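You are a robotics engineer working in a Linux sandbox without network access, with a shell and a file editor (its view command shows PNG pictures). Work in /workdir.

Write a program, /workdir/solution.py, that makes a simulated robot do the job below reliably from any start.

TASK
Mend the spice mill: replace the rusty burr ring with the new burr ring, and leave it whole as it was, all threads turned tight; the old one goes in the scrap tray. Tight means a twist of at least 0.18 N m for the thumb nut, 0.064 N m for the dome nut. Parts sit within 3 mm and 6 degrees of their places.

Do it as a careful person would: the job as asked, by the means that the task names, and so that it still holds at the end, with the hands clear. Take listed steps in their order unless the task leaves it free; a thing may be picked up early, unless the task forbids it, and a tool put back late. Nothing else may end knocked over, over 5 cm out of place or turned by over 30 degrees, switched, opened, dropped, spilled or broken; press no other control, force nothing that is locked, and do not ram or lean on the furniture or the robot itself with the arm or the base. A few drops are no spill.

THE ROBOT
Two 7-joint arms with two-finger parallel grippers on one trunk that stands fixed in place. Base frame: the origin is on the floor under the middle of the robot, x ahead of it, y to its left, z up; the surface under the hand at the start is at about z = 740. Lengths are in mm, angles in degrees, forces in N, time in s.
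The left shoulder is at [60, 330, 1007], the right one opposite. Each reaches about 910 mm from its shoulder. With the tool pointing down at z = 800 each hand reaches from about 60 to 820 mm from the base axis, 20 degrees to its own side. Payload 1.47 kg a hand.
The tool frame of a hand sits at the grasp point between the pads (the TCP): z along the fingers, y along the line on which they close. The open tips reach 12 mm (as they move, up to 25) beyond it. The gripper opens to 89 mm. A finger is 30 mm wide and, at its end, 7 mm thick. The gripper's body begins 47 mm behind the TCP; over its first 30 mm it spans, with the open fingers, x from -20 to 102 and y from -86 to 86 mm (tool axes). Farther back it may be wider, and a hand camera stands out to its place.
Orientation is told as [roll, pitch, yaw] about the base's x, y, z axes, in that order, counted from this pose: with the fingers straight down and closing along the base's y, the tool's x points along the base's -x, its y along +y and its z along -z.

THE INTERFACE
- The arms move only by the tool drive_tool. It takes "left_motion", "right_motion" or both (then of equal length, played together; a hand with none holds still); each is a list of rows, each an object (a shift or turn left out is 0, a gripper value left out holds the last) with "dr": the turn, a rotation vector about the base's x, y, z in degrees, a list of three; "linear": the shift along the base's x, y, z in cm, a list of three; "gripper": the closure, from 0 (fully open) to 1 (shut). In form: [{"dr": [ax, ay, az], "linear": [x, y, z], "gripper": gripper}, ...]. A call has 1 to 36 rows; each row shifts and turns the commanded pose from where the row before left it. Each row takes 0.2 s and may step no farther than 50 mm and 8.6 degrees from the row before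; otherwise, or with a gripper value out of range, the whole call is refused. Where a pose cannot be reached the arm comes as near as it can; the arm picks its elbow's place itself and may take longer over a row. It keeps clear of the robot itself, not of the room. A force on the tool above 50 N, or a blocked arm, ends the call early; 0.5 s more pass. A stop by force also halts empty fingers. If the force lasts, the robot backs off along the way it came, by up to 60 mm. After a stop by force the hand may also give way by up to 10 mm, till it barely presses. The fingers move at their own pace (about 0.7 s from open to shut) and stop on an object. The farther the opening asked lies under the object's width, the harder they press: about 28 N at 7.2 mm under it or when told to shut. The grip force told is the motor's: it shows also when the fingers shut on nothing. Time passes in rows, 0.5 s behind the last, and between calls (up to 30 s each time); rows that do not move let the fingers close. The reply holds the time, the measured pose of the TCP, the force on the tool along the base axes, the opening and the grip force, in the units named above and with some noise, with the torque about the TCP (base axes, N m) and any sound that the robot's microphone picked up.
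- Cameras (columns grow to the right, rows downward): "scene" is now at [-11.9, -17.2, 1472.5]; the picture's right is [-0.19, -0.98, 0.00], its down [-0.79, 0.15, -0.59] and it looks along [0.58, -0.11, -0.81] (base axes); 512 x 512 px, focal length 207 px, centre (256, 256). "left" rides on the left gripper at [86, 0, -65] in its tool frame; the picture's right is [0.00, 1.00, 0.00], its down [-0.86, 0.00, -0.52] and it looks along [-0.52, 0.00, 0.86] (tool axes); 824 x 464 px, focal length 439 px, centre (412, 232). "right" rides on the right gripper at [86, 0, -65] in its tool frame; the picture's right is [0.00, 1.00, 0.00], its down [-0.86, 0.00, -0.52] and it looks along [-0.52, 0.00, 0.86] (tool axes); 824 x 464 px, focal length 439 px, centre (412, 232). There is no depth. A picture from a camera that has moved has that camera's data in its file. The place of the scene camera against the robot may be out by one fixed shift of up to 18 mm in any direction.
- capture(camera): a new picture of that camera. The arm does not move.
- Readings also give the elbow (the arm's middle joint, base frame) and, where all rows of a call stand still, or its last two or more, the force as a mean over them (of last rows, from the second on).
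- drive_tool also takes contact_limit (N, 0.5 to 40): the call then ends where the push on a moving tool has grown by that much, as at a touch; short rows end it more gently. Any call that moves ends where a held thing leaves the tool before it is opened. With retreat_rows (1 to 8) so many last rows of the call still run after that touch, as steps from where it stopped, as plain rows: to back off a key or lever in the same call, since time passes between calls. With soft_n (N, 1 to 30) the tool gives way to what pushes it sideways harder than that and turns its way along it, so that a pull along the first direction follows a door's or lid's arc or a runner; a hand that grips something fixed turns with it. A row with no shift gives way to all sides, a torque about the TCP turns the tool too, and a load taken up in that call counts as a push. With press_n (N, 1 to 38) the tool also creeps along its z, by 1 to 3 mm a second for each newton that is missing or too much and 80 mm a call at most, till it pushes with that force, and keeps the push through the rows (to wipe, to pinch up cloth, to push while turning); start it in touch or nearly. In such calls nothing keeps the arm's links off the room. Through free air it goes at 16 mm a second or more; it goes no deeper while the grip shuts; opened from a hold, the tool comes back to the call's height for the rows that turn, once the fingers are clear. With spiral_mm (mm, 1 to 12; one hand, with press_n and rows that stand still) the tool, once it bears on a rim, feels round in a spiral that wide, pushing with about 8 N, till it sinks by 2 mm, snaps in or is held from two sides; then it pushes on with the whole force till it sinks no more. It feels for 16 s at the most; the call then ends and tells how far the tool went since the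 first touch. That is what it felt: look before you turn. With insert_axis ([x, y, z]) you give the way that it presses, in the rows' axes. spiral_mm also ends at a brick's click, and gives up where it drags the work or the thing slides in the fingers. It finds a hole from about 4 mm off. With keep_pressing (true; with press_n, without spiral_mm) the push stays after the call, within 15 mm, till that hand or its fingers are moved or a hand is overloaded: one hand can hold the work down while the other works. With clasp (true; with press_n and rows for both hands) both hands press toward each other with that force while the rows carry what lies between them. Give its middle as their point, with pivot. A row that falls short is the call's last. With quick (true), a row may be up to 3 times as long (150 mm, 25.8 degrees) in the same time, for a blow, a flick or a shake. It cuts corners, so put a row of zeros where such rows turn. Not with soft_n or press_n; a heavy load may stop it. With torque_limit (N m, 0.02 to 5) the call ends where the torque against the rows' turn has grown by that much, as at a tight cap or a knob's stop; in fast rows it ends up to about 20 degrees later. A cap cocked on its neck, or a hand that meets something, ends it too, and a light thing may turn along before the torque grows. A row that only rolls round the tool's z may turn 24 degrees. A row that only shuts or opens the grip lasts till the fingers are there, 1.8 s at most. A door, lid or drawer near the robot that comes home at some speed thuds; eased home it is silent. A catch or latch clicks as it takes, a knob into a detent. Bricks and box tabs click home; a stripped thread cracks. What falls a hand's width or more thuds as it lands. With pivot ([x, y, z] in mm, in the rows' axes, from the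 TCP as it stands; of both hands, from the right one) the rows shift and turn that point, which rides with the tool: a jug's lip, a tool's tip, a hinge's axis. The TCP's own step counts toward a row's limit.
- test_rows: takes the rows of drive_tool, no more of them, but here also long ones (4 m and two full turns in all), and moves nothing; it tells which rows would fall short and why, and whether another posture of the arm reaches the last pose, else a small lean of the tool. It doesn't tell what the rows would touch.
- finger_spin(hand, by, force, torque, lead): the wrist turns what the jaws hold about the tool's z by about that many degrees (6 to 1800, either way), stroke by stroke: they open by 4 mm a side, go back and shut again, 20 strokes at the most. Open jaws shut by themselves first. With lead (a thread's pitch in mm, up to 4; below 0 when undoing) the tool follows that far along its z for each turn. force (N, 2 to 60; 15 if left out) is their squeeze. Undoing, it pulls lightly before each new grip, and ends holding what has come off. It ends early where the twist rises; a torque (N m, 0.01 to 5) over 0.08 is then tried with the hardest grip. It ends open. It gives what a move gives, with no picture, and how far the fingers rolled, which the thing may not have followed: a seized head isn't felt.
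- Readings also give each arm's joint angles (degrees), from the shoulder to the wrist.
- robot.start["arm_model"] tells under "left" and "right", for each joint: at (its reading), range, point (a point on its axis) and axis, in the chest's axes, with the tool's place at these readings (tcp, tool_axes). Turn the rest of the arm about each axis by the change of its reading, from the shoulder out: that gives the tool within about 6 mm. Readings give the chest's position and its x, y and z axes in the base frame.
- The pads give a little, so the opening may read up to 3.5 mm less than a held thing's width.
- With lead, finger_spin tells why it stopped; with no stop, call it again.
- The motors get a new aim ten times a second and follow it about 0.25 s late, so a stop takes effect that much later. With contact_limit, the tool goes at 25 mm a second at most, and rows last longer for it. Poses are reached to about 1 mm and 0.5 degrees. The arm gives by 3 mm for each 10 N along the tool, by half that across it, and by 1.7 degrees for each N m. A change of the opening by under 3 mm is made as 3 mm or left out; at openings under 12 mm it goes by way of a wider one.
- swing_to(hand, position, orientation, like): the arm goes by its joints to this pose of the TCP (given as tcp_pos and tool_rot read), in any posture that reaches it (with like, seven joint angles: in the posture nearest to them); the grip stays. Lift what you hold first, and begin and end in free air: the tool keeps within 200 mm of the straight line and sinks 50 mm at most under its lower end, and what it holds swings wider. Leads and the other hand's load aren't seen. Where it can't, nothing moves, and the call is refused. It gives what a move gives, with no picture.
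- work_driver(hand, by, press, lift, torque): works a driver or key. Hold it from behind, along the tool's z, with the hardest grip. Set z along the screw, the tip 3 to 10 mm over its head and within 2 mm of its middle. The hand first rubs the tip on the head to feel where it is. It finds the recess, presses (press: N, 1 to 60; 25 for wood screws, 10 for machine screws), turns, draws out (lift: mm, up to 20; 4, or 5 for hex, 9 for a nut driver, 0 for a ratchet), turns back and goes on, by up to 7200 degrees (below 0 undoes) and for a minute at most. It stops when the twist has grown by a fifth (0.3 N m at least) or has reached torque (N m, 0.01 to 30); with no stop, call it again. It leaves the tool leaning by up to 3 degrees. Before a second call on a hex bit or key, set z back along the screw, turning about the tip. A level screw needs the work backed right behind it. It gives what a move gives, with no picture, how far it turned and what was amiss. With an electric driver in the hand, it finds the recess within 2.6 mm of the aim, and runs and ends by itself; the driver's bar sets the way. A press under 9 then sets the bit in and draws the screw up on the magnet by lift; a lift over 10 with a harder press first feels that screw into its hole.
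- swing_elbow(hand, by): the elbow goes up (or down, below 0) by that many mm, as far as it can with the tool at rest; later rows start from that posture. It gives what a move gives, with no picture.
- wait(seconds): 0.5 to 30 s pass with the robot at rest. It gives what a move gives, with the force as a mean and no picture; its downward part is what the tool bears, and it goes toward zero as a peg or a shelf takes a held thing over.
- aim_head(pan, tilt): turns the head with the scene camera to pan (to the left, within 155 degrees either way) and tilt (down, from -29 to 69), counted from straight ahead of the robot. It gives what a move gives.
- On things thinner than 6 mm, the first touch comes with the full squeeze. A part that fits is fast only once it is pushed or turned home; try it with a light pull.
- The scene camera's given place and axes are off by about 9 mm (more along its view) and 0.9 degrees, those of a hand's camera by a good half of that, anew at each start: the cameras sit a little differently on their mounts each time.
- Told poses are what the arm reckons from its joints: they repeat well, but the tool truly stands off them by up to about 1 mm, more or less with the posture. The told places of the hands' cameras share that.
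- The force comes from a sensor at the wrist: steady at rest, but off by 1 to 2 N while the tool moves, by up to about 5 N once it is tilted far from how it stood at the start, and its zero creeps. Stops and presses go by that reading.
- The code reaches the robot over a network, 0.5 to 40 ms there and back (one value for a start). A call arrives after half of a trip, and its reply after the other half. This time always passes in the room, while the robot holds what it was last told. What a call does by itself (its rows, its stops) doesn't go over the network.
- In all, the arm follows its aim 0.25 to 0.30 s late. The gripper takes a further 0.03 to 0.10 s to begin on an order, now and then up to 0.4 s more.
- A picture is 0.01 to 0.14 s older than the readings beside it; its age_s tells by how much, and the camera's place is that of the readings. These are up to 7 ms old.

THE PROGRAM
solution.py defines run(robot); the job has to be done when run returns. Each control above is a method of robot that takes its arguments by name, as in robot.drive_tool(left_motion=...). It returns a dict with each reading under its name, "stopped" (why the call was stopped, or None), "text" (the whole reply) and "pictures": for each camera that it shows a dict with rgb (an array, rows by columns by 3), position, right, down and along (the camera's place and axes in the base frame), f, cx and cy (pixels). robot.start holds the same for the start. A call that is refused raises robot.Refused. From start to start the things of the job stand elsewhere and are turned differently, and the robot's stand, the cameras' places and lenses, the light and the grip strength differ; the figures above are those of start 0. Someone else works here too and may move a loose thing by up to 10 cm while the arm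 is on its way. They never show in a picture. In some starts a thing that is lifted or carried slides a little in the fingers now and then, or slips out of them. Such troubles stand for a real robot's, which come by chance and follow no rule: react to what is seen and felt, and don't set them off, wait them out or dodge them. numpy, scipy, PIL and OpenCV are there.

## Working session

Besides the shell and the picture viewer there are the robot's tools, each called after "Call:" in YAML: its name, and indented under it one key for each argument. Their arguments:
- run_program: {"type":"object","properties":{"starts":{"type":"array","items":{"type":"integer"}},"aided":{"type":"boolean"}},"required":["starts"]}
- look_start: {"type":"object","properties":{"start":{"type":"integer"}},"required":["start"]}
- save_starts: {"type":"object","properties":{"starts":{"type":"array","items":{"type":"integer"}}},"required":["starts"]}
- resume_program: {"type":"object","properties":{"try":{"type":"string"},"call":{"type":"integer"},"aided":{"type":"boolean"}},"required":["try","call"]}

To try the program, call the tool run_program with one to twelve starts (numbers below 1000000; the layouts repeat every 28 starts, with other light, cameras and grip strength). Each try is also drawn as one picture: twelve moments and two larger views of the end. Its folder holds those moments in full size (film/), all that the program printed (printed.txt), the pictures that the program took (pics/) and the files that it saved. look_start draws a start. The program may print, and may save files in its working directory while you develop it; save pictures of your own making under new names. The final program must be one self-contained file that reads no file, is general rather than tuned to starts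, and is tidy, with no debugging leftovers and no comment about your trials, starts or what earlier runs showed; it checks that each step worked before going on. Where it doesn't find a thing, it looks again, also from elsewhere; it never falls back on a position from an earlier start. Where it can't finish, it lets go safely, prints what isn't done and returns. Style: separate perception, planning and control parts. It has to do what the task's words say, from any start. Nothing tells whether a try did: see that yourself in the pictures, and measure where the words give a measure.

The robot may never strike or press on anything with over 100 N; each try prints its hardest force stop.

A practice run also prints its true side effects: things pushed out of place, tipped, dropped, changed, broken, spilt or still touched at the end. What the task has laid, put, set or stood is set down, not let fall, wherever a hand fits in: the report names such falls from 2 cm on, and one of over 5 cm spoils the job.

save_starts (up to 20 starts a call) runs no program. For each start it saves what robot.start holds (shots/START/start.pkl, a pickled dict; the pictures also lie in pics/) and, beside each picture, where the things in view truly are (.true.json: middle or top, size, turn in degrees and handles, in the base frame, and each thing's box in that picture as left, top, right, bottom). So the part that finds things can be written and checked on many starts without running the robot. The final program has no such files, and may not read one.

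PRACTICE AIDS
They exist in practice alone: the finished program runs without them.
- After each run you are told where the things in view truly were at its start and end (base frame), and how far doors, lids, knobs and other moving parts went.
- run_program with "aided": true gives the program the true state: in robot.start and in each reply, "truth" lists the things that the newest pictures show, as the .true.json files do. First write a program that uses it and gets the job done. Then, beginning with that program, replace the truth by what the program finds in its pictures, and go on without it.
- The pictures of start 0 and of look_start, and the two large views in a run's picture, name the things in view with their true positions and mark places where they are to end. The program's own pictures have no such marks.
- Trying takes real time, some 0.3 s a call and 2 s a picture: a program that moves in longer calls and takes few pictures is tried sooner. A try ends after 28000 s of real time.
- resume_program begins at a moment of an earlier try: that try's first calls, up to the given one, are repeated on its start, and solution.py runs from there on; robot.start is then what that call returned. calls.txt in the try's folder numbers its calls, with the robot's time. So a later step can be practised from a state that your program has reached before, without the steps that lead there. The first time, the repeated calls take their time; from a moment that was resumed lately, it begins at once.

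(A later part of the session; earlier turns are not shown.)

```bash
cd /workdir; cat src/a*.py src/b*.py
```

```text
"""Mends the spice mill: takes it apart, swaps the burr ring and puts it together again.

Parts of this file: geometry and the shapes of things, perception, planning, control, and the job.
Lengths are in mm, angles in degrees, forces in N; poses are 4 x 4 matrices.
"""
import collections
import functools
import itertools

import cv2
import numpy as np
from scipy import ndimage
from scipy.spatial.transform import Rotation

# ======================================================================================
# Geometry
# ======================================================================================

UP = np.array([0.0, 0.0, 1.0])


def pose(position=(0, 0, 0), rotation=None):
    result = np.eye(4)
    result[:3, 3] = position
    if rotation is not None:
        result[:3, :3] = rotation
    return result


def shift(x=0.0, y=0.0, z=0.0):
    return pose((x, y, z))


def turn(axis, degrees):
    """A turn about 'x', 'y', 'z' or a unit vector through the origin."""
    axis = np.eye(3)['xyz'.index(axis)] if isinstance(axis, str) else np.asarray(axis, float)
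    return pose(rotation=cv2.Rodrigues(axis * np.radians(degrees))[0])


def inverse(frame):
    return pose(-frame[:3, :3].T @ frame[:3, 3], frame[:3, :3].T)


def apply(frame, points):
    return np.asarray(points, float) @ frame[:3, :3].T + frame[:3, 3]


def nudge(step):
    """The pose of a small motion: a shift and a rotation vector in radians."""
    return pose(step[:3], cv2.Rodrigues(np.array(step[3:], float))[0])


def turn_between(first, second):
    """The rotation vector, in degrees and base axes, from one pose to another."""
    return Rotation.from_matrix(second[:3, :3] @ first[:3, :3].T).as_rotvec(degrees=True)


def distance(first, second):
    return float(np.linalg.norm(first[:3, 3] - second[:3, 3]))


def angle_between(first, second):
    return float(np.linalg.norm(turn_between(first, second)))


def raised(frame, height):
    return shift(z=height) @ frame


def unit(vector):
    return vector / (np.linalg.norm(vector) + 1e-9)


def wrap(degrees, period=360.0):
    return (degrees + period / 2) % period - period / 2


def bearing(vector):
    return float(np.degrees(np.arctan2(vector[1], vector[0])))


def heading(degrees):
    return np.array([np.cos(np.radians(degrees)), np.sin(np.radians(degrees)), 0.0])


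def yaw_of(frame):
    return bearing(frame[:3, 1]) - 90


def tilt_of(frame):
    return float(np.degrees(np.arccos(np.clip(frame[2, 2], -1, 1))))


def upright(position, yaw=0.0):
    return pose(position) @ turn('z', yaw)


def attitude(yaw, lean=0.0):
    """The tool pointing down, with its body leant toward the yaw and its camera on the other side."""
    return turn('z', yaw) @ turn('y', lean + 180)


def circle(radius, corners=48, phase=0.0):
    angles = np.radians(phase + np.arange(corners) * 360 / corners)
    return np.reshape(radius, (-1, 1)) * np.column_stack([np.cos(angles), np.sin(angles)])


def hexagon(across_flats, corners=6):
    """A hexagon with flats facing +x and -x, drawn with a multiple of six points."""
    angles = 30 + np.arange(corners) * 360 / corners
    return circle(across_flats / 2 / np.cos(np.radians(wrap(angles, 60))), corners, 30)


def rectangle(x0, x1, y0, y1):
    return np.array([[x1, y0], [x1, y1], [x0, y1], [x0, y0]], float)


class Shape:
    """A surface of flat faces, with each edge and the normals of the two faces that meet in it."""

    def __init__(self, triangles, edges, normals):
        self.triangles, self.edges, self.normals = triangles, edges, normals

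    def __add__(self, other):
        return Shape(np.concatenate([self.triangles, other.triangles]), np.concatenate([self.edges, other.edges]),
                     np.concatenate([self.normals, other.normals]))

    @property
    def corners(self):
        return self.edges.reshape(-1, 3)

    def radius(self):
        """Half the largest extent."""
        return float(np.ptp(self.corners, axis=0).max() / 2)

    def middle(self):
        return (self.corners.min(0) + self.corners.max(0)) / 2

    def points(self):
        """Points all over the surface, at most about 8 mm apart."""
        weights = np.array([(i, j, 12 - i - j) for i in range(13) for j in range(13 - i)]) / 12
        points = (weights @ self.triangles).reshape(-1, 3)
        points = points[np.argsort(-np.linalg.norm(points - self.middle, axis=1))]
        return points[np.unique(np.floor(points / [8, 8, 4]).astype(int), axis=0, return_index=True)[1]]

    def placed(self, frame):
        return Shape(apply(frame, self.triangles), apply(frame, self.edges), self.normals @ frame[:3, :3].T)

    def outline(self, eye, crease=40.0):
        """The edges that draw the shape for an eye: its silhouette and the creases that face the eye."""
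        facing = np.einsum('nkj,nj->nk', self.normals, eye - self.edges.mean(1)) > 0
        sharp = np.sum(self.normals[:, 0] * self.normals[:, 1], 1) < np.cos(np.radians(crease))
        return self.edges[(facing[:, 0] != facing[:, 1]) | (sharp & facing.all(1))]


def loft(loops, hollow=False):
    """A solid through (outline, height) loops that go up its outside, and down its bore if it is hollow."""
    rings = [np.column_stack([outline, np.full(len(outline), float(z))]) for outline, z in loops]
    if hollow:
        rings = [rings[-1]] + rings + [rings[0]]
    else:
        rings = [np.broadcast_to(rings[0].mean(0), rings[0].shape)] + rings
        rings.append(np.broadcast_to(rings[-1].mean(0), rings[-1].shape))
    rings = np.array(rings)
    ahead = np.roll(rings, -1, 1)
    a, b, c, d = rings[:-1], ahead[:-1], ahead[1:], rings[1:]
    normals = np.cross(c - a, d - b)
    normals /= np.linalg.norm(normals, axis=2, keepdims=True)
    first = 1 if hollow else 0
    edges = [np.stack([a[1:], b[1:]], 2), np.stack([a[first:], d[first:]], 2)]
    sides = [np.stack([normals[:-1], normals[1:]], 2), np.stack([normals, np.roll(normals, 1, 1)], 2)[first:]]
    triangles = np.concatenate([np.stack(corners, 2)[first:] for corners in ((a, b, c), (a, c, d))]).reshape(-1, 3, 3)
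    areas = np.linalg.norm(np.cross(triangles[:, 1] - triangles[:, 0], triangles[:, 2] - triangles[:, 0]), axis=1)
    return Shape(triangles[areas > 1e-6], np.concatenate(edges).reshape(-1, 2, 3),
                 np.concatenate(sides).reshape(-1, 2, 3))


def lathe(profile, corners=32, hollow=False):
    return loft([(circle(radius, corners), z) for radius, z in profile], hollow)


def prism(outline, z0, z1):
    return loft([(outline, z0), (outline, z1)])


# ======================================================================================
# The things of the job. The mill's frame lies on its axis, in the top of the wooden box;
# a part's frame lies on its axis, in its underside.
# ======================================================================================

TABLE_HEIGHT = 740.0
BOX_HEIGHT = 82.0
STUDS = ((52.0, 52.0), (-52.0, -52.0))
LEDGES = ((-40.0, 40.0), (40.0, -40.0))
STUD_HEIGHT = 18.0
PLATE = 4.0
BOSS_TOP = 72.0
HUB_HEIGHT = 7.0
SPINDLE_TOP = 90.5
SOCKET_DEPTH = 12.0
RING_HEIGHT = 26.0
KNOB = np.array([-80.0, 0.0, 26.0])
TRAY_FLOOR = 4.0
PADS = shift(z=17)


def dome_profile(radius, z0, z1):
    return [(radius * np.cos(a), z0 + (z1 - z0) * np.sin(a)) for a in np.radians([0, 20, 40, 60, 80])]


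def rounded_rectangle(x, y, radius):
    arc = circle(radius, 16)
    corners = np.roll(rectangle(radius - x, x - radius, radius - y, y - radius), -1, 0)
    return np.concatenate([arc[np.arange(4 * k, 4 * k + 5) % 16] + corner for k, corner in enumerate(corners)])


def box_shape():
    wall, socket = circle(66 / np.cos(np.radians(wrap(np.arange(24) * 15.0, 90))), 24), hexagon(44.8, 24)
    socket = np.roll(socket, 2, 0)
    shape = loft([(wall, 8 - BOX_HEIGHT), (wall, 0), (socket, 0), (socket, -SOCKET_DEPTH)])
    return shape + prism(rectangle(-80, 80, -80, 80), -BOX_HEIGHT, 8 - BOX_HEIGHT)


def hopper_shape():
    shape = prism(rectangle(-65, 65, -65, 65), 0, PLATE)
    for stud in STUDS:
        shape += lathe([(4, PLATE - 0.1), (4, PLATE + 0.05)], 16).placed(shift(*stud))
    shape += lathe([(30.5, PLATE), (30.5, 23.5), (43, 50), (43, 56), (39.8, 56), (28, 23.5), (28, PLATE)], 40, True)
    shape += prism(rectangle(-40, 40, -5.1, 5.1), 51, 55.9)
    return shape + lathe([(11, 48), (11, BOSS_TOP), (5.6, BOSS_TOP), (5.6, 48)], 24, True)


def crank_shape():
    hub, hole = circle(11, 24, 30), hexagon(8.8, 24)
    shape = loft([(hub, 0), (hub, 6.7), (hole, 6.7), (hole, 0)], True)
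    shape += prism(rectangle(-88, -8, -7, 7), 0.6, 5.8)
    knob = lathe([(5.8, 5.8), (5.8, 10.8), (12, 18.4)] + dome_profile(12, 32.8, 39.8), 24)
    return shape + knob.placed(shift(KNOB[0]))


def spindle_shape():
    shank = hexagon(8.2, 24)
    cone, shaft, thread, tip = (circle(radius, 24, 30) for radius in (14.5, 5, 3, 2.7))
    return loft([(cone, -SOCKET_DEPTH), (shaft, 9), (shaft, 73), (shank, 73), (shank, 78), (thread, 78),
                 (thread, SPINDLE_TOP - 0.7), (tip, SPINDLE_TOP)])


BOX = box_shape()
STUD = lathe([(3, 0), (3, STUD_HEIGHT - 0.7), (2.7, STUD_HEIGHT)], 16)
HOPPER = hopper_shape()
CRANK = crank_shape()
SPINDLE = spindle_shape()
SHANK = prism(hexagon(8.2), 73.5, 78)
SPINDLE_THREAD = lathe([(3, 78), (3, SPINDLE_TOP)])
THUMB_NUT = lathe([(6.3, 0), (6.3, 4), (13.2, 4), (13.2, 14), (3.25, 14), (3.25, 0)], 32, True)
DOME_NUT = lathe([(11.7, 0), (11.7, 12)] + dome_profile(11.2, 12, 20)[1:], 24)
RING = loft([(hexagon(44, 36), 0), (hexagon(44, 36), RING_HEIGHT), (circle(18.6, 36, 30), RING_HEIGHT),
             (circle(15, 36, 30), 0)], True)
TRAY = loft([(rounded_rectangle(60 - inset, 50 - inset, 12.5 - inset), z) for inset, z in (
    (9, 0), (4, 1.5), (1, 5), (0, 10), (0, 25), (3, 25), (3, 12), (4, 8), (7, 5), (11, TRAY_FLOOR))])


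def tip_depth(gap):
    """How far the fingertips reach beyond the TCP at this opening."""
    return float(np.interp(gap, [0, 14, 25, 36, 49, 67, 89], [24.3, 25.4, 25.1, 24.5, 23.2, 19.4, 12.2]))


def finger_shape(gap):
    """Both fingers with their knuckles in the tool's frame."""
    tip, inner, knuckle = tip_depth(gap), gap / 2 - 0.5, float(np.interp(gap, [30, 89], [68, 88]))
    finger = loft([(rectangle(-15.5, 15.5, inner, outer), z) for outer, z in (
        (knuckle, -70), (knuckle, tip - 58), (inner + 18, tip - 42), (inner + 14, tip - 18), (inner + 8.5, tip - 17),
        (inner + 8.5, tip))])
    return finger + finger.placed(turn('z', 180))


@functools.lru_cache(None)
def hand_shape(gap):
    """The fingers, the gripper's body with its camera, and the wrist."""
    shape = finger_shape(gap)
    for x0, x1, y, z0, z1 in ((-24, 24, 48, -150, -46), (-52, -20, 25, -110, -75), (20, 102, 18, -85, -50),
                              (-45, 45, 45, -300, -150)):
        shape += prism(rectangle(x0, x1, -y, y), z0, z1)
    return shape


class Thing:
    """Something in the scene. It lies by itself, or rides on a carrier: another thing or a hand.

    It looks the same after a turn by its period; 0 stands for any turn. A lost thing has to be looked for,
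    and a fallen one may not be standing upright. Its mark is the point to look at.
    """

    def __init__(self, name, shape, period):
        self.name, self.shape, self.period = name, shape, period
        self.mark = shape.middle
        self.carrier = self.local = None
        self.lost = self.fallen = False

    @property
    def known(self):
        return self.local is not None and not self.lost

    @property
    def pose(self):
        return self.local if self.carrier is None else self.carrier.pose @ self.local

    @property
    def centre(self):
        return apply(self.pose, self.shape.middle)

    def put(self, frame, carrier=None):
        self.carrier, self.lost = carrier, False
        self.local = frame if carrier is None else inverse(carrier.pose) @ frame


# Where a fallen part can be taken: the pads close along the frame's y, on the width.
Handle = collections.namedtuple('Handle', 'frame width')
ENDWAYS = turn('x', 90)
ANY_SIDE = [turn('y', tilt) for tilt in (0, 90, 180)]


class Part(Thing):
    """A part that comes off the mill.

    It sits on its base at a height, meets it on the way down within its depth of that seat, and is well
    clear of it when lifted by its rise. Its grips are poses of the tool in its own frame, with its girth
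    between the pads. Spare grips can move it about, but not bring it to its seat. After a fall it may rest
    in any of its lies, or on its base in any of its perches, and is taken by one of its handles.
    """

    PLAY = 14.0

    def __init__(self, name, shape, period, base, height, depth, rise, girth, grips, spare_grips, lies, handles):
        super().__init__(name, shape, period)
        self.base, self.height, self.depth, self.rise = base, height, depth, rise
        self.girth, self.grips, self.spare_grips = girth, grips, spare_grips
        self.lies, self.handles, self.perches = lies, handles, [np.eye(4)]
        self.mark = handles[0].frame[:3, 3]
        self.colour = None

    @property
    def widths(self):
        """The least and the most that it may measure between the pads."""
        widths = [handle.width for handle in self.handles] if self.fallen else [self.girth]
        return min(widths), max(widths)

    @property
    def opening(self):
        return self.widths[1] + self.PLAY

    @property
    def seat(self):
        return self.base.pose @ shift(z=self.height)

    @property
    def mounted(self):
        return self.carrier is self.base

    @property
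    def well_held(self):
        """Whether the hand that carries it has it nearly as in one of its grips."""
        held = inverse(self.local)
        return any(abs(tilt_of(held) - tilt_of(grip)) < 7 and np.linalg.norm(((held - grip) @ PADS)[:3, 3] * [2, 2, 1]) < 7
                   for grip in self.grips)

    def resting(self, frame, *more):
        """A frame of the part, shifted so that it lies over the origin, with any more points on or above z = 0."""
        lowest = apply(frame, np.concatenate([self.shape.corners, *more]))[:, 2].min()
        return shift(*-apply(frame, self.shape.middle)[:2], -lowest) @ frame

    def passes_between_fingers(self, grip):
        x, y, z = apply(inverse(grip), self.shape.points).T
        return not np.any((np.abs(x) < 17) & (np.abs(y) > self.opening / 2 - 2) & (z < tip_depth(self.opening) - 1))


class Nut(Part):
    """A nut with a 1 mm thread, whose turns are also the mm from where the thread begins to the seat.

    It is turned in strokes of a span, and home to a firm twist, well above the one that counts as tight.
    """

    PLAY = 10.0

    def __init__(self, name, shape, base, height, depth, girth, waist, lies, turns, span, tight, firm):
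        self.grip_height = waist + 20
        grips = [shift(z=self.grip_height) @ attitude(yaw) for yaw in range(0, 360, 30)]
        spare_grips = [shift(z=waist) @ attitude(yaw, lean) @ shift(8, 0, -21)
                       for lean in (0, 25) for yaw in range(0, 360, 30)]
        handles = [Handle(shift(z=waist), girth), Handle(shift(z=waist) @ ENDWAYS, 2 * shape.middle[2])]
        super().__init__(name, shape, 0, base, height, depth, depth + 18, girth, grips, spare_grips, lies, handles)
        self.turns, self.span, self.tight, self.firm = turns, span, tight, firm


def ring_grips(*leans):
    """Grips on two flats of a ring. Only with the hand leant well over does the spindle pass the gripper's body."""
    return [shift(z=RING_HEIGHT) @ attitude(yaw, lean) @ shift(0.15 * min(lean, 40), 0, max(-10 - lean / 4, -17))
            for lean in leans for yaw in range(30, 390, 60)]


RING_HANDLES = [Handle(shift(z=13), 50), Handle(upright([0, 0, 13], 30), 44), Handle(shift(z=13) @ ENDWAYS, RING_HEIGHT)]
HOPPER_HANDLES = [Handle(upright([0, 0, 64], yaw), 22) for yaw in (0, 60, 120)]
CRANK_HANDLES = [Handle(upright(KNOB, 90), 24), Handle(pose(KNOB), 24), Handle(shift(-35, 0, 3), 14),
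                 Handle(shift(-35, 0, 3) @ ENDWAYS, 5.2)]
HOPPER_LIES = [np.eye(4), turn('x', 113), turn('y', 113)]
CRANK_LIES = [np.eye(4), turn('y', -2.6) @ turn('x', 76), turn('y', -2.6) @ turn('x', -76)]
CRANK_PERCHES = [shift(-11) @ turn('y', -sag) @ shift(11) for sag in (2, 10, 18, 26)]
```

```bash
cd /workdir; cat src/c*.py
```

```text
# ======================================================================================
# Perception: pictures, and the fitting of shapes to their edges
# ======================================================================================

CAMERA_MOUNT = shift(86, 0, -65) @ turn('y', -31.0) @ turn('z', 90)


class Camera:
    """How a hand's camera truly sits against its mount."""

    def __init__(self):
        self.error = np.eye(4)
        self.calibrated = False


class View:
    """One picture of a hand's camera, with the fingers that hide a part of it."""

    def __init__(self, picture, camera, tcp, gap):
        axes = np.column_stack([picture['right'], picture['down'], picture['along']])
        self.tool = pose(tcp, Rotation.from_matrix(axes).as_matrix() @ CAMERA_MOUNT[:3, :3].T)
        self.camera = camera
        self.focal = float(picture['f'])
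        self.centre = np.array([picture['cx'], picture['cy']], float) - 0.5
        self.fingers = finger_shape(gap).placed(self.tool)
        self.tones, self.contrast = tones_of(np.asarray(picture['rgb'], np.float32))
        self.size = np.array(self.contrast.shape[::-1])

    @property
    def pose(self):
        return self.tool @ CAMERA_MOUNT @ self.camera.error

    @property
    def eye(self):
        return self.pose[:3, 3]

    def project(self, points):
        local = apply(inverse(self.pose), points)
        return local[..., :2] / np.maximum(local[..., 2:], 1.0) * self.focal + self.centre

    def scale(self, point):
        """Pixels to the mm at a point."""
        return self.focal / max(apply(inverse(self.pose), point)[2], 50.0)

    def contains(self, pixels, border=4):
        return np.all((pixels >= border) & (pixels <= self.size - 1 - border), -1)

    def silhouette(self, shapes, margin=3):
        """The pixels that show the fingers or one of the shapes."""
        mask = np.zeros(self.contrast.shape, np.uint8)
        triangles = np.concatenate([shape.triangles for shape in [self.fingers, *shapes]])
        triangles = triangles[np.all(apply(inverse(self.pose), triangles)[..., 2] > 10, 1)]
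        for corners in self.project(triangles).round().astype(np.int32):
            cv2.fillConvexPoly(mask, corners, 1)
        return cv2.dilate(mask, np.ones((2 * margin + 1,) * 2, np.uint8)) > 0

    def outlines(self, shapes):
        """The pixels on the edges that draw the fingers or one of the shapes."""
        edges = np.concatenate([shape.outline(self.eye) for shape in [self.fingers, *shapes]])
        edges = edges[np.all(apply(inverse(self.pose), edges)[..., 2] > 10, 1)]
        mask = np.zeros(self.contrast.shape, np.uint8)
        return cv2.polylines(mask, list(self.project(edges).round().astype(np.int32)), False, 1, 4)

    def hidden(self, points, shapes, slack=1.0):
        """Which points lie behind the fingers or one of the shapes."""
        triangles = np.concatenate([shape.triangles for shape in [self.fingers, *shapes]]) - self.eye
        normals = np.cross(triangles[:, 1] - triangles[:, 0], triangles[:, 2] - triangles[:, 0])
        offsets = np.sum(normals * triangles[:, 0], 1)
        triangles, normals, offsets = (values[offsets < 0] for values in (triangles, normals, offsets))
        rays = points - self.eye
        rays *= 1 - slack / np.linalg.norm(rays, axis=1, keepdims=True)
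        covered = rays @ normals.T < offsets
        for k in range(3):
            covered &= rays @ np.cross(triangles[:, k], triangles[:, k - 1]).T >= 0
        return covered.any(1)

    def shows(self, spots, shapes):
        """Which spots, of a fingertip's size, are in the picture and not behind the fingers or one of the shapes."""
        shown = self.contains(self.project(spots), 10)
        shown[shown] = ~self.hidden(spots[shown], shapes, 8)
        return shown

    def edge_field(self, blank=None):
        """At each pixel that is not to be left blank, the direction of its edge as a vector of twice the angle."""
        dx, dy = (cv2.Sobel(self.tones, -1, *order) / 4 for order in ((1, 0), (0, 1)))
        xx, yy, xy = ((first * second).sum(2) for first, second in ((dx, dx), (dy, dy), (dx, dy)))
        field = np.dstack([xx - yy, 2 * xy]) / (xx + yy + (1.5 * self.contrast) ** 2)[..., None]
        if blank is not None:
            field[blank > 0] = 0
        return field


def tones_of(rgb):
    """Lightness and two colour differences on a log scale, and the step in them that stands out of the grain."""
    smooth = cv2.GaussianBlur(rgb, (0, 0), 0.7) + 14
    red, green, blue = np.moveaxis(np.log(smooth), 2, 0)
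    tones = np.dstack([(red + green + blue) / 3, 0.9 * (red - green), 0.6 * (green - blue)])
    level = cv2.blur(smooth.mean(2), (7, 7))
    grain = np.median(np.linalg.norm(tones[2:] - tones[:-2], axis=2) * level[1:-1])
    return tones, np.hypot(0.022, 1.5 * grain / level).astype(np.float32)


def sample(image, pixels):
    """Reads an image between its pixels; outside of it, zeros."""
    flat = np.asarray(pixels, np.float32).reshape(-1, 2)
    rows = np.concatenate([flat, np.zeros((256 - len(flat) % 256, 2), np.float32)]).reshape(-1, 256, 2)
    values = cv2.remap(image, rows, None, cv2.INTER_LINEAR)
    return values.reshape(-1, *image.shape[2:])[:len(flat)].reshape(*pixels.shape[:-1], *image.shape[2:])


class Colour:
    """The colour of a spot on a thing, learnt from views that show it; the stronger it is, the more it may vary."""

    def __init__(self, views, spot, others):
        around = grid((8, 2), (8, 2))
        samples = [sample(view.tones, view.project(spot) + around) for view in views if view.shows(spot[None], others)[0]]
        self.tones = np.median(np.concatenate(samples), 0) if samples else None

    @functools.lru_cache(8)
    def shares(self, view):
        tolerance = [0.45, 0.05, 0.04] + np.linalg.norm(self.tones[1:]) * np.array([1.0, 0.2, 0.3])
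        return blurred(np.all(np.abs(view.tones - self.tones) < tolerance, 2).astype(np.float32), 8)

    def seen_at(self, view, spots):
        """Tells for spots whether a good share of the picture there has this colour."""
        return np.ones(len(spots), bool) if self.tones is None else sample(self.shares(view), view.project(spots)) > 0.3


class Trace:
    """Points along the edges that draw a shape in a view, in the shape's own frame.

    Where the other shapes are given, only points that the picture shows are kept.
    """

    def __init__(self, view, shape, frame, others=None, most=500):
        self.view = view
        edges = shape.outline(apply(inverse(frame), view.eye))
        ends = view.project(apply(frame, edges))
        lengths = np.minimum(np.linalg.norm(ends[:, 1] - ends[:, 0], axis=1), 300)
        reached = np.cumsum(lengths)
        marks = np.arange(0.1, reached[-1], max(2.5, reached[-1] / most))
        index = np.searchsorted(reached, marks)
        along = edges[index, 1] - edges[index, 0]
        points = edges[index, 1] - along * ((reached[index] - marks) / lengths[index])[:, None]
        placed = apply(frame, points)
        shown = view.contains(view.project(placed)) | (others is None)
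        shown[shown] = ~view.hidden(placed[shown], [shape.placed(frame), *(others or [])])
        self.points = points[shown]
        self.tangents = (along / np.linalg.norm(along, axis=1, keepdims=True))[shown]

    def __len__(self):
        return len(self.points)

    def pixels(self, frame):
        """Where the points fall in the picture, and the directions across their edges."""
        pixels = self.view.project(apply(frame, self.points))
        along = self.view.project(apply(frame, self.points + 0.2 * self.tangents)) - pixels
        along /= np.linalg.norm(along, axis=1, keepdims=True) + 1e-9
        return pixels, along[:, ::-1] * [1, -1]

    def agreement(self, frame, shifts, field):
        """For each shift of the frame, how well an edge field runs along the points."""
        x, y = self.pixels(frame)[1].T
        values = sample(field, self.view.project(apply(frame, self.points) + shifts[:, None]))
        return (values[..., 0] @ (x * x - y * y) + values[..., 1] @ (2 * x * y)) / (len(self) + 10)

    def match(self, frame, reach):
        """Finds each point's nearest clear edge; keeps its line in the picture and a weight."""
        pixels, self.across = self.pixels(frame)
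        offsets = np.arange(-reach - 1.5, reach + 1.51, 0.5)
        lines = np.clip(pixels[:, None] + offsets[:, None] * self.across[:, None], 1, self.view.size - 2)
        along = self.across[:, None, ::-1] * [1, -1]
        tones = sum(sample(self.view.tones, lines + side * along) for side in (-1, 0, 1)) / 3
        strength = np.linalg.norm(tones[:, 4:] - tones[:, :-4], axis=2)
        before, here, after, offsets = strength[:, :-2], strength[:, 1:-1], strength[:, 2:], offsets[3:-3]
        contrast = sample(self.view.contrast, pixels)[:, None] + 1e-3
        clear = here ** 2 / (here ** 2 + contrast ** 2) * ((here >= before) & (here > after))
        best = np.argmax(clear * np.exp(-0.5 * (offsets / (0.7 * reach)) ** 2), 1)
        before, here, after, self.weights = (values[np.arange(len(best)), best]
                                             for values in (before, here, after, clear))
        found = offsets[best] + 0.25 * (before - after) / np.minimum(before - 2 * here + after, -1e-6)
        self.levels = np.sum(pixels * self.across, 1) + np.where(self.weights > 0, found, 0)

    def misses(self, frame):
        return np.sum(self.view.project(apply(frame, self.points)) * self.across, 1) - self.levels

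    def support(self, frame):
        """For each point, from 0 to 1, how clearly an edge passes through it."""
        self.match(frame, 2.5)
        return self.weights * np.exp(-0.5 * (self.misses(frame) / 0.9) ** 2)


Sighting = collections.namedtuple('Sighting', 'pose support points')


def sighting(traces, frame):
    support = np.concatenate([trace.support(frame) for trace in traces])
    return Sighting(frame, float(support.sum() / (len(support) + 8)), len(support))


def robust_fit(misses, start, spread, weights, scale):
    """Reweighted least squares on small parameters, which are expected within their spread of zero."""
    free = np.flatnonzero(spread)
    base = misses(start)
    slopes = np.column_stack([(misses(start + 1e-4 * axis) - base) / 1e-4 for axis in np.eye(len(start))[free]])
    springs = 3 / spread[free] ** 2
    step = np.zeros(len(free))
    for _ in range(5):
        trust = weights / (1 + ((base + slopes @ step) / scale) ** 2) ** 2
        normal = slopes.T @ (slopes * trust[:, None]) + np.diag(springs)
        step = np.linalg.solve(normal, -springs * start[free] - slopes.T @ (trust * base))
    result = start.copy()
    result[free] += step
    return result


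def freedom(shifts, turns):
    """How far a pose may be off: three shifts in mm and three turns in degrees; 0 holds it fast."""
    return np.concatenate([shifts, np.radians(turns)])


LEVEL = freedom((8, 8, 0), (0, 0, 10))
LOOSE = freedom((3, 3, 4), (8, 8, 8))


def fit(views, shape, frame, spread=LEVEL, others=(), pivot=None, reaches=(5, 4, 3, 2, 2)):
    """Moves a shape onto the edges in the views, along and about the axes of a pivot or its own."""
    pivot = frame if pivot is None else pivot

    def moved(change):
        return pivot @ nudge(change) @ inverse(pivot) @ frame

    change = np.zeros(6)
    for turn_number, reach in enumerate(reaches):
        if turn_number % 3 == 0:
            traces = [Trace(view, shape, moved(change), others) for view in views]
        for trace in traces:
            trace.match(moved(change), reach)
        change = robust_fit(lambda trial: np.concatenate([trace.misses(moved(trial)) for trace in traces]), change,
                            spread, np.concatenate([trace.weights for trace in traces]), reach / 2.5)
    return sighting(traces, moved(change))


def grid(*spans):
    """All combinations of steps; each span is (reach, step)."""
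    axes = [np.arange(-round(reach / step), round(reach / step) + 1) * step for reach, step in spans]
    return np.stack(np.meshgrid(*axes, indexing='ij'), -1).reshape(-1, len(axes))


def sweep(view, shape, frames, shifts, field, others=None):
    """For each of the frames, its best shift on an edge field; gives (agreement, frame), the best first."""
    found = []
    for frame in frames:
        scores = Trace(view, shape, frame, others, 160).agreement(frame, shifts, field)
        found.append((scores.max(), pose(shifts[scores.argmax()]) @ frame))
    return sorted(found, key=lambda entry: -entry[0])


def blurred(field, pixels):
    return cv2.GaussianBlur(field, (0, 0), max(pixels, 1.0))


def search_step(shape):
    """The steps, in mm and in degrees, that a search for this shape may take."""
    step = float(np.clip(shape.radius / 9, 1.5, 6))
    return step, float(np.degrees(2 * step / shape.radius))


def fit_among(view, shape, frame, trials, shifts, spread, others, pivot=None):
    """Fits a shape where it is expected, unless one of the trial frames at one of the shifts is clearly better."""
    step = np.linalg.norm(shifts[1] - shifts[0])
    field = blurred(view.edge_field(), 0.8 * step * view.scale(frame[:3, 3]))
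    guesses = sweep(view, shape, trials, shifts, field, others)[:3]
    expected = fit([view], shape, frame, spread, others, pivot)
    best = best_of(fit([view], shape, guess, spread, others, pivot) for _, guess in guesses)
    return best if best.support > expected.support + 0.04 else expected


def fit_nearby(view, shape, frame, reach, swing, others, spread=LEVEL):
    """Finds a shape that may have moved on its level by a reach in mm and a swing in degrees."""
    step, turn_step = search_step(shape)
    step = min(step, reach / 4)
    pivot = pose(frame[:3, 3])
    trials = [pivot @ turn('z', yaw) @ inverse(pivot) @ frame for (yaw,) in grid((swing, turn_step))]
    return fit_among(view, shape, frame, trials, grid((reach, step), (reach, step), (0, 1)), spread, others, pivot)


def fit_in_hand(view, shape, frame, others):
    """Finds a held shape that may have slid or swung between the pads."""
    pads = view.tool @ PADS
    trials = [pads @ turn('y', swing) @ inverse(pads) @ frame for (swing,) in grid((16, 4))]
    shifts = grid((9, 1), (0, 1), (9, 1)) @ pads[:3, :3].T
    return fit_among(view, shape, frame, trials, shifts, freedom((3, 0.7, 3), (0.7, 4, 0.7)), others, pads)


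def best_of(sightings):
    return max(sightings, key=lambda seen: seen.support, default=Sighting(None, 0.0, 0))


def search(views, shape, stances, centre, reach, others=(), possible=None, blanks=None):
    """Searches the possible places in a square of a level plane for a shape in one of its stances.

    Gives a sighting for each promising place. Unless each view's blanks are given, the other shapes are left blank.
    """
    step, _ = search_step(shape)
    tile = min(2 * reach, 100.0, 4 * shape.radius)
    shifts = grid((tile / 2, step), (tile / 2, step), (0, 1))
    guesses = []
    for view, blank in zip(views, blanks or [view.silhouette(others, 2) for view in views]):
        field, found = view.edge_field(blank), []
        fields = functools.cache(lambda pixels: blurred(field, pixels))
        for middle in centre + grid((reach - tile / 2, tile), (reach - tile / 2, tile), (0, 1)):
            places = shifts[view.contains(view.project(middle + shifts))]
            if possible and len(places):
                places = places[possible(view, middle + places)]
            if len(places):
                frames = [pose(middle) @ stance for stance in stances]
                found += sweep(view, shape, frames, places, fields(round(2 * step * view.scale(middle)) / 2))[:2]
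        guesses += [guess for _, guess in sorted(found, key=lambda entry: -entry[0])[:4]]

    def settle(guess, reaches):
        return fit(views, shape, guess, LEVEL, others, pose(guess[:3, 3]), reaches)

    sightings = [settle(guess, (7, 5, 4, 3, 2, 2)) for guess in guesses]
    if sightings:
        best = best_of(sightings)
        sightings += [settle(pose(side) @ best.pose, (3, 3, 2, 2)) for side in grid((3, 3), (3, 3), (0, 1))]
    return sightings


def likeliest(views, shape, frames, shifts, blur, count):
    """The few of the frames, each at its best shift, that agree best with all views; the blur is in mm."""
    fields = [blurred(view.edge_field(), blur * view.scale(frames[0][:3, 3])) for view in views]
    scores = np.array([sum(Trace(view, shape, frame, None, 120).agreement(frame, shifts, field)
                           for view, field in zip(views, fields)) for frame in frames])
    return [pose(shifts[scores[k].argmax()]) @ frames[k] for k in np.argsort(-scores.max(1))[:count]]


def tumble(views, shape, frames, place, sway, step, others):
    """Fits a shape after trying it in frames that are swayed about a place by some degrees and shifted by a step."""
    sways = np.random.default_rng(0).normal(0, np.radians(sway), (len(frames), 3))
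    frames = [nudge([*place, *rotation]) @ pose(-place) @ frame for rotation, frame in zip(sways, frames)]
    guesses = likeliest(views, shape, frames, grid(*[(step, step)] * 3), 0.6 * step, 6)
    return [fit(views, shape, guess, LOOSE, others, pose(place), (2 + step, 4, 3, 3, 2, 2)) for guess in guesses]


def calibrate(views, shape, frame, others):
    """Finds the camera's error together with the pose of an upright shape that it saw from several sides."""
    camera = views[0].camera
    traces = [own_trace(view, shape, frame, others) for view in views]
    spread = np.concatenate([freedom((8, 8, 15), (1.5, 1.5, 1.5)), freedom((30, 30, 10), (0, 0, 10))])

    def misses(change):
        camera.error = nudge(change[:6])
        return np.concatenate([trace.misses(frame @ nudge(change[6:])) for trace in traces])

    change = np.zeros(12)
    for reach in (30, 12, 6, 3, 2, 2, 2):
        if reach <= 3:
            traces = [Trace(view, shape, frame @ nudge(change[6:]), others) for view in views]
            for trace in traces:
                trace.match(frame @ nudge(change[6:]), reach)
        change = robust_fit(misses, change, spread, np.concatenate([trace.weights for trace in traces]), reach / 2.5)
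        misses(change)
    return sighting(traces, frame @ nudge(change[6:]))


def own_trace(view, shape, frame, others):
    """Matches a shape's edges in one view, wherever the camera's unknown error has put them."""
    field = view.edge_field()
    ray = apply(inverse(view.pose), frame[:3, 3])
    axes = view.pose[:3, :3] @ np.column_stack([[1, 0, 0], [0, 1, 0], ray / ray[2]])
    for reach, step, blur in ((24, 2.4, 4.0), (4, 0.8, 1.5)):
        shifts = grid((reach, step), (reach, step), (1.3 * reach, 2 * step)) @ axes.T
        frame = sweep(view, shape, [frame], shifts, blurred(field, blur), others)[0][1]
    frame = fit([view], shape, frame, freedom((5, 5, 5), (2, 2, 3)), others).pose
    trace = Trace(view, shape, frame, others)
    trace.match(frame, 2)
    return trace
```

```bash
cd /workdir; cat src/d*.py
```

```text
# ======================================================================================
# Perception: what is known of the scene
# ======================================================================================

class TableMap:
    """Where the table round the mill is bare. One picture with an edge or another colour on a cell rules it out.

    For each cell it also tells how far it is from anything not bare (room), from anything bare or known
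    (strangeness) and, at the least, from the table's edge (inland). A cell that lies behind something unknown,
    as seen from the mill, counts as strange too.
    """

    CELL = 4.0
    REACH = 560.0

    def __init__(self, centre, views, things, blockers):
        self.centre, self.height = centre, centre[2]
        count = 2 * round(self.REACH / self.CELL) + 1
        self.cells = (centre + grid(*[(self.REACH, self.CELL)] * 2, (0, 1))).reshape(count, count, 3)
        self.near = np.linalg.norm(self.cells - centre, axis=2) < 150
        plain, marked = np.zeros((2, count, count), bool)
        for view in views:
            seen, rough = self.read(view, blockers(view))
            plain |= seen & ~rough
            marked |= seen & rough
        patches, _ = ndimage.label(ndimage.binary_opening(plain & ~marked, np.ones((3, 3))))
        self.bare = np.isin(patches, patches[self.near]) & (patches > 0)
        self.room = self.distance_from(~self.bare)
        covered = self.distance_from(self.tops(things) > self.height) < 24
        hull = cv2.convexHull(np.argwhere(self.bare | self.near & covered)[:, ::-1])
        self.inland = self.distance_from(cv2.fillConvexPoly(np.zeros((count, count), np.uint8), hull, 1) == 0)
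        self.strangeness = self.strangeness_beyond(self.bare | covered)

    def strangeness_beyond(self, familiar):
        """The distance from the familiar cells, or most of the way from the mill that leads over others."""
        count, middle = len(familiar), (len(familiar) // 2,) * 2
        foreign = (~ndimage.binary_fill_holes(familiar)).astype(np.float32)
        rays = cv2.warpPolar(foreign, (count, 1440), middle, count, cv2.WARP_FILL_OUTLIERS)
        crossed = cv2.warpPolar(np.cumsum(rays, 1), (count, count), middle, count, cv2.WARP_INVERSE_MAP)
        return np.maximum(self.distance_from(familiar), 0.75 * self.CELL * ndimage.median_filter(crossed, 3))

    def read(self, view, shapes):
        """The cells that a view shows, and those that don't look like bare table."""
        pixels = view.project(self.cells)
        rays = view.eye - self.cells
        seen = view.contains(pixels, 8) & (np.linalg.norm(rays, axis=2) < 2.2 * rays[..., 2])
        seen &= sample(view.silhouette(shapes, 9).astype(np.float32), pixels) == 0
        tones = cv2.GaussianBlur(view.tones, (0, 0), 1.2)
        steps = np.linalg.norm(np.dstack([cv2.Sobel(tones, -1, *order) / 4 for order in ((1, 0), (0, 1))]), axis=2)
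        rough = sample(cv2.dilate(steps / view.contrast, np.ones((5, 5), np.uint8)), pixels) > 1.0
        colours = sample(tones, pixels)[..., 1:]
        usual = seen & self.near & ~rough
        if usual.sum() < 200:
            return np.zeros_like(seen), rough
        return seen, rough | (np.linalg.norm(colours - np.median(colours[usual], 0), axis=2) > 0.1)

    def index(self, points):
        cells = np.round((points[..., :2] - self.cells[0, 0, :2]) / self.CELL).astype(int)
        return tuple(np.moveaxis(np.clip(cells, 0, len(self.cells) - 1), -1, 0))

    def distance_from(self, cells):
        return ndimage.distance_transform_edt(~cells) * self.CELL

    def tops(self, things):
        """For each cell, the height of the highest of the things on it."""
        tops = np.full(self.near.shape, self.height)
        for thing in things:
            points = apply(thing.pose, thing.shape.points)
            np.maximum.at(tops, self.index(points), points[:, 2])
        tops[[0, -1]] = tops[:, [0, -1]] = self.height
        return ndimage.maximum_filter(tops, 3)


def apart(points, places):
    """Tells for points whether, as seen from above, they keep off all of some places."""
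    offsets = points[:, None, :2] - np.reshape(places, (-1, 3))[:, :2]
    return np.all(np.linalg.norm(offsets, axis=2) > 18, 1)


def stances(shape, period):
    """The turns about the upright that a search has to try."""
    count = max(int(np.ceil(period / search_step(shape)[1])), 1)
    return [turn('z', period * k / count) for k in range(count)]


class Hunt:
    """A search for a part that may lie anyhow: on the table, in the tray, on the mill or on its own base."""

    def __init__(self, scene, part, views, shunned):
        self.scene, self.part, self.views, self.shunned = scene, part, views, shunned
        self.others = scene.blockers(views[0], part)
        self.screens = scene.blockers(views[0], part, scene.spindle, *scene.studs)
        self.known_edges = [view.outlines(self.others) for view in views]

    def over_mill(self, points):
        return np.abs(apply(inverse(self.scene.mill.pose), points)[:, :2]).max(1) < 68

    def over_table(self, points):
        table = self.scene.table
        return (table.strangeness[table.index(points)] < 16) & ~self.over_mill(points)

    def telling(self, view, spots):
        """Which spots a view shows in the part's colour."""
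        likely = apart(spots, self.shunned) & (self.part.colour.seen_at(view, spots) if self.part.colour else True)
        likely[likely] = view.shows(spots[likely], self.screens)
        return likely

    def possible(self, frame):
        scene, spot = self.scene, apply(frame, [self.part.mark])
        lowest = apply(frame, self.part.shape.corners)[:, 2].min()
        on_table = self.over_table(spot)[0] and lowest > scene.table.height - 3
        on_mill = spot[0, 2] > scene.mill.pose[2, 3] - 3 and self.over_mill(frame[None, :3, 3])[0]
        return (on_table or on_mill) and apart(spot, self.shunned)[0]

    def rated(self, seen):
        """A sighting rated by the edges that no known thing accounts for, and by the colour at its mark."""
        traces = [Trace(view, self.part.shape, seen.pose, self.others) for view in self.views]
        support = np.concatenate([trace.support(seen.pose)[sample(edges, trace.pixels(seen.pose)[0]) < 0.5]
                                  for trace, edges in zip(traces, self.known_edges)])
        spot = apply(seen.pose, [self.part.mark])
        odd = np.mean([view.shows(spot, self.screens)[0] and not self.telling(view, spot)[0] for view in self.views])
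        return seen._replace(support=float((1 - 0.25 * odd) * support.sum() / (len(support) + 30)))

    def best(self, sightings):
        return best_of(self.rated(seen) for seen in sightings if seen.points > 60 and self.possible(seen.pose))

    def on_level(self, centre, reach, over):
        """Sightings of the part in each of its lies, with its mark over a square of a level plane."""
        part, sightings = self.part, []
        for lie in part.lies:
            lying = part.resting(lie)
            x, y, z = apply(lying, part.mark)
            family = [yaw @ shift(-x, -y) @ lying for yaw in stances(part.shape, part.period if abs(lie[2, 2]) > 0.9 else 360)]
            sightings += search(self.views, part.shape, family, centre, reach, self.others,
                                lambda view, points: over(points) & self.telling(view, points + z * UP), self.known_edges)
        return sightings

    def leaning(self, guesses):
        """The best sighting in any attitude, with the mark near where one of the guesses has it."""
        part, views, others = self.part, self.views, self.others
        place = apply(best_of(guesses).pose, part.mark)
        frames = [upright(place, yaw) @ lie @ pose(-part.mark) for lie in part.lies for yaw in range(0, 360, 3)]
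        best = self.best([*guesses, *tumble(views, part.shape, frames, place, 13, 3.0, others)])
        for frame in [seen.pose for seen in (*guesses, best)]:
            best = self.best([best, *tumble(views, part.shape, [frame] * 80, apply(frame, part.mark), 4, 1.5, others)])
        return best

    def run(self, centre, reach, hint):
        """The best sighting round a centre; one that leans has to be clearly better than one that lies level."""
        scene, part = self.scene, self.part
        top = apply(scene.mill.pose, [0, 0, PLATE * scene.hopper.mounted])
        sightings = self.on_level(np.array([*centre[:2], scene.table.height]), reach, self.over_table)
        if np.linalg.norm((centre - top)[:2]) < reach + 100:
            sightings += self.on_level(np.array([*centre[:2], top[2]]), reach, self.over_mill)
            sightings.append(scene.see_on_base(part, self.views))
        level = self.best(sightings)
        hinted = self.best([] if hint is None else [fit(self.views, part.shape, hint, LOOSE, self.others)])
        guesses = [seen for seen in (level, hinted) if seen.points]
        leaning = self.leaning(guesses) if guesses else level
        return leaning if leaning.support > level.support + 0.04 else level


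class Scene:
    """The things of the job and where they were last seen."""

    def __init__(self, hands):
        self.hands = hands
        self.table = None
        self.mill = Thing('spice mill', BOX, 180)
        self.spindle = Thing('spindle', SPINDLE, 60)
        self.studs = [Thing('stud', STUD, 0) for _ in STUDS]
        self.tray = Thing('scrap tray', TRAY, 180)
        self.old_ring, self.new_ring = (
            Part(f'{age} burr ring', RING, 60, self.mill, height=-SOCKET_DEPTH, depth=SOCKET_DEPTH, rise=112, girth=44,
                 grips=ring_grips(40, 48), spare_grips=ring_grips(0, 14, 21, 25, 29), lies=lies, handles=RING_HANDLES)
            for age, lies in (('rusty', ANY_SIDE[:2]), ('new', ANY_SIDE)))
        self.hopper = Part('hopper', HOPPER, 180, self.mill, height=0, depth=43, rise=102, girth=22,
                           grips=[shift(z=81) @ attitude(yaw) for yaw in (0, 180)], spare_grips=[],
                           lies=HOPPER_LIES, handles=HOPPER_HANDLES)
        self.crank = Part('crank', CRANK, 360, self.spindle, height=BOSS_TOP, depth=19, rise=36, girth=14,
                          grips=[shift(-30, 0, 26.5) @ attitude(180)],
                          spare_grips=[shift(x, 0, 26.5) @ attitude(yaw) for x in (-26, -44) for yaw in (0, 180)],
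                          lies=CRANK_LIES, handles=CRANK_HANDLES)
        self.crank.perches = CRANK_PERCHES
        self.thumb_nuts = [Nut('thumb nut', THUMB_NUT, stud, height=PLATE, depth=14, girth=25, waist=9, lies=ANY_SIDE,
                               turns=6.0, span=72, tight=0.18, firm=0.28) for stud in self.studs]
        self.dome_nut = Nut('dome nut', DOME_NUT, self.spindle, height=BOSS_TOP + HUB_HEIGHT, depth=12, girth=24, waist=7,
                            lies=[*ANY_SIDE, turn('y', 130)], turns=6.5, span=240, tight=0.064, firm=0.17)
        self.parts = [self.dome_nut, self.crank, *self.thumb_nuts, self.hopper, self.old_ring, self.new_ring]

    def things(self, *left_out):
        things = [self.mill, self.spindle, *self.studs, self.tray, *self.parts]
        return [thing for thing in things if thing.known and thing not in left_out]

    def other_hand(self, hand):
        return self.hands[1 - self.hands.index(hand)]

    def blockers(self, view, *left_out):
        """The shapes that may hide something in a view."""
        hands = [hand for hand in self.hands if hand.camera is not view.camera]
        return [thing.shape.placed(thing.pose) for thing in self.things(*left_out) + hands]

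    def body(self):
        """The things that make up the mill's rigid body at present, and their shape in the mill's frame."""
        things = [self.mill, *self.studs, *(part for part in (self.hopper, *self.thumb_nuts) if part.mounted)]
        shapes = [thing.shape.placed(inverse(self.mill.pose) @ thing.pose) for thing in things]
        return things, sum(shapes[1:], shapes[0])

    def assume_whole_mill(self, frame):
        self.mill.put(frame)
        self.spindle.put(frame, self.mill)
        for stud, place in zip(self.studs, STUDS):
            stud.put(frame @ shift(*place), self.mill)
        for part in (self.old_ring, self.hopper, *self.thumb_nuts, self.dome_nut):
            part.put(part.seat, part.base)

    def find_mill(self, view, centre):
        """Searches a view for the mill; its place is good only to the error of the camera."""
        things, shape = self.body()
        level = np.array([*centre[:2], self.mill.pose[2, 3]])
        yaws = [turn('z', yaw_of(self.mill.pose) - 90) @ stance for stance in stances(shape, 180)]
        seen = best_of(search([view], shape, yaws, level, 350))
        if seen.support > 0.38:
            self.mill.put(seen.pose)
        return seen.support > 0.38

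    def calibrate(self, views):
        """Finds a camera's error and the mill's pose from views of the mill from all round."""
        things, shape = self.body()
        camera, results = views[0].camera, []
        for quarter in (0, 90):
            camera.error = np.eye(4)
            seen = calibrate(views, shape, self.mill.pose @ turn('z', quarter), self.blockers(views[0], *things))
            results.append((seen, camera.error))
            if self.crank.known:
                break
        seen, error = max(results, key=lambda result: result[0].support)
        camera.calibrated = seen.support > 0.45
        camera.error = error if camera.calibrated else np.eye(4)
        if camera.calibrated:
            self.mill.put(seen.pose)
        return camera.calibrated

    def see_on_base(self, part, views):
        """Looks for a part on its base: seated or, if it may have fallen, in any of its perches and at any height."""
        perches, play = (part.perches, part.depth / 2) if part.fallen else (part.perches[:1], 0)
        frames = [part.seat @ turn('z', yaw) @ perch for yaw in range(0, part.period or 1, 4) for perch in perches]
        guesses = likeliest(views, part.shape, frames, grid((0, 1), (0, 1), (play, 2)) + play * UP, 1.8, 3)
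        spread = freedom((3, 3, 3), (3, 5, 8)) if part.fallen else freedom((1, 1, 1), (0, 4, 5))
        others = self.blockers(views[0], part)
        return best_of(fit(views, part.shape, guess, spread, others, reaches=(10, 7, 5, 3, 2, 2)) for guess in guesses)

    def find_crank(self, views):
        """Finds which way the crank points on the spindle, and how it sags."""
        seen = self.see_on_base(self.crank, views)
        if seen.support > 0.45:
            self.crank.put(seen.pose, self.spindle)
            self.crank.fallen = False
        return seen.support > 0.45

    def map_table(self, views):
        self.table = TableMap(apply(self.mill.pose, [0, 0, -BOX_HEIGHT]), views, self.things(), self.blockers)

    def learn_colours(self, views):
        """Notes the colours of the small parts, whose outlines alone are easily mistaken."""
        for part in (self.dome_nut, self.crank, *self.thumb_nuts):
            part.colour = Colour(views, apply(part.pose, part.mark), self.blockers(views[0], part, self.spindle, *self.studs))

    def rivals(self, part):
        """The places of other parts that could be taken for this one."""
        return [other.centre for other in self.things(part, self.hopper)
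                if other in self.parts and (other.shape is part.shape or not other.carrier)]

    def seek(self, thing, views, centre, reach, shunned=(), hint=None):
        """The best sighting of a thing round a centre, but off the shunned places."""
        shunned, table = [*shunned, *self.rivals(thing)], self.table
        if thing.fallen:
            return Hunt(self, thing, views, shunned).run(centre, reach, hint)
        free = (table.tops(self.things(thing)) < table.height + 10) & (table.distance_from(table.bare) < 90)
        family = [stance @ shift(*-thing.mark[:2]) for stance in stances(thing.shape, thing.period)]
        sightings = search(views, thing.shape, family, np.array([*centre[:2], table.height]), reach,
                           self.blockers(views[0], thing),
                           lambda view, points: free[table.index(points)] & apart(points, shunned))
        return best_of(seen for seen in sightings if seen.points > 60)

    def find(self, thing, views, centre, reach, hint=None):
        seen = self.seek(thing, views, centre, reach, hint=hint)
        if seen.support < (0.42 if thing.fallen else 0.44):
            return False
        thing.put(seen.pose)
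        if thing.fallen:
            self.judge_fall(thing)
        return True

    def judge_fall(self, part):
        """Tells from a fallen part's pose whether it is upright after all, and whether it is on its base."""
        x, y, z = apply(inverse(part.seat), part.pose[:3, 3])
        if tilt_of(part.pose) < 32 and np.hypot(x, y) < 12 and -3 < z < part.depth + 3:
            part.put(part.pose, part.base)
        part.fallen = tilt_of(part.pose) > 10 and not part.mounted

    def refit(self, thing, view):
        """Looks for a loose thing near its known place."""
        swing = 12 if thing.period or thing.fallen else 0
        seen = fit_nearby(view, thing.shape, thing.pose, 10, swing, self.blockers(view, thing))
        if seen.support > 0.44:
            thing.put(seen.pose)
        return seen.support > 0.44

    def refit_mill(self, view):
        """Looks for the mill near its known place; a view that shows too little of it changes nothing."""
        things, shape = self.body()
        seen = fit_nearby(view, shape, self.mill.pose, 6, 0, self.blockers(view, *things), freedom((4, 4, 1), (0, 0, 1)))
        if seen.points < 130:
            return True
        if seen.support > 0.36:
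            self.mill.put(seen.pose)
        return seen.support > 0.36

    def refit_spindle(self, view):
        """Looks for the bare spindle, which may stand a little off the mill's axis, and for the turn of its hexagon."""
        others = self.blockers(view, self.spindle)
        seen = fit_nearby(view, SPINDLE, self.spindle.pose, 6, 0, others, freedom((3, 3, 0), (0, 0, 0)))
        if seen.points < 60:
            return True
        if seen.support < 0.42:
            return False
        others.append(SPINDLE_THREAD.placed(seen.pose))
        shank = best_of(fit([view], SHANK, seen.pose @ turn('z', yaw), freedom((1, 1, 0.5), (0, 0, 6)), others,
                            reaches=(3, 2, 2, 2)) for yaw in range(-30, 30, 6))
        yaw = yaw_of(shank.pose if shank.support > 0.45 else seen.pose)
        self.spindle.put(upright(seen.pose[:3, 3], yaw), self.mill)
        return True

    def refit_held(self, part, view):
        """Looks whether a held part has slid or swung between the pads."""
        seen = fit_in_hand(view, part.shape, part.pose, self.blockers(view, part))
        if seen.support > 0.45 and (distance(seen.pose, part.pose) > 1.5 or angle_between(seen.pose, part.pose) > 3):
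            part.put(seen.pose, part.carrier)

    def see_on_seat(self, part, view):
        """Looks how high and how level a part stands over its seat."""
        shifts = grid((0, 1), (0, 1), (10, 1)) + 10 * UP
        return fit_among(view, part.shape, part.pose, [part.pose], shifts, freedom((1, 1, 2), (2, 2, 2)),
                         self.blockers(view, part))
```

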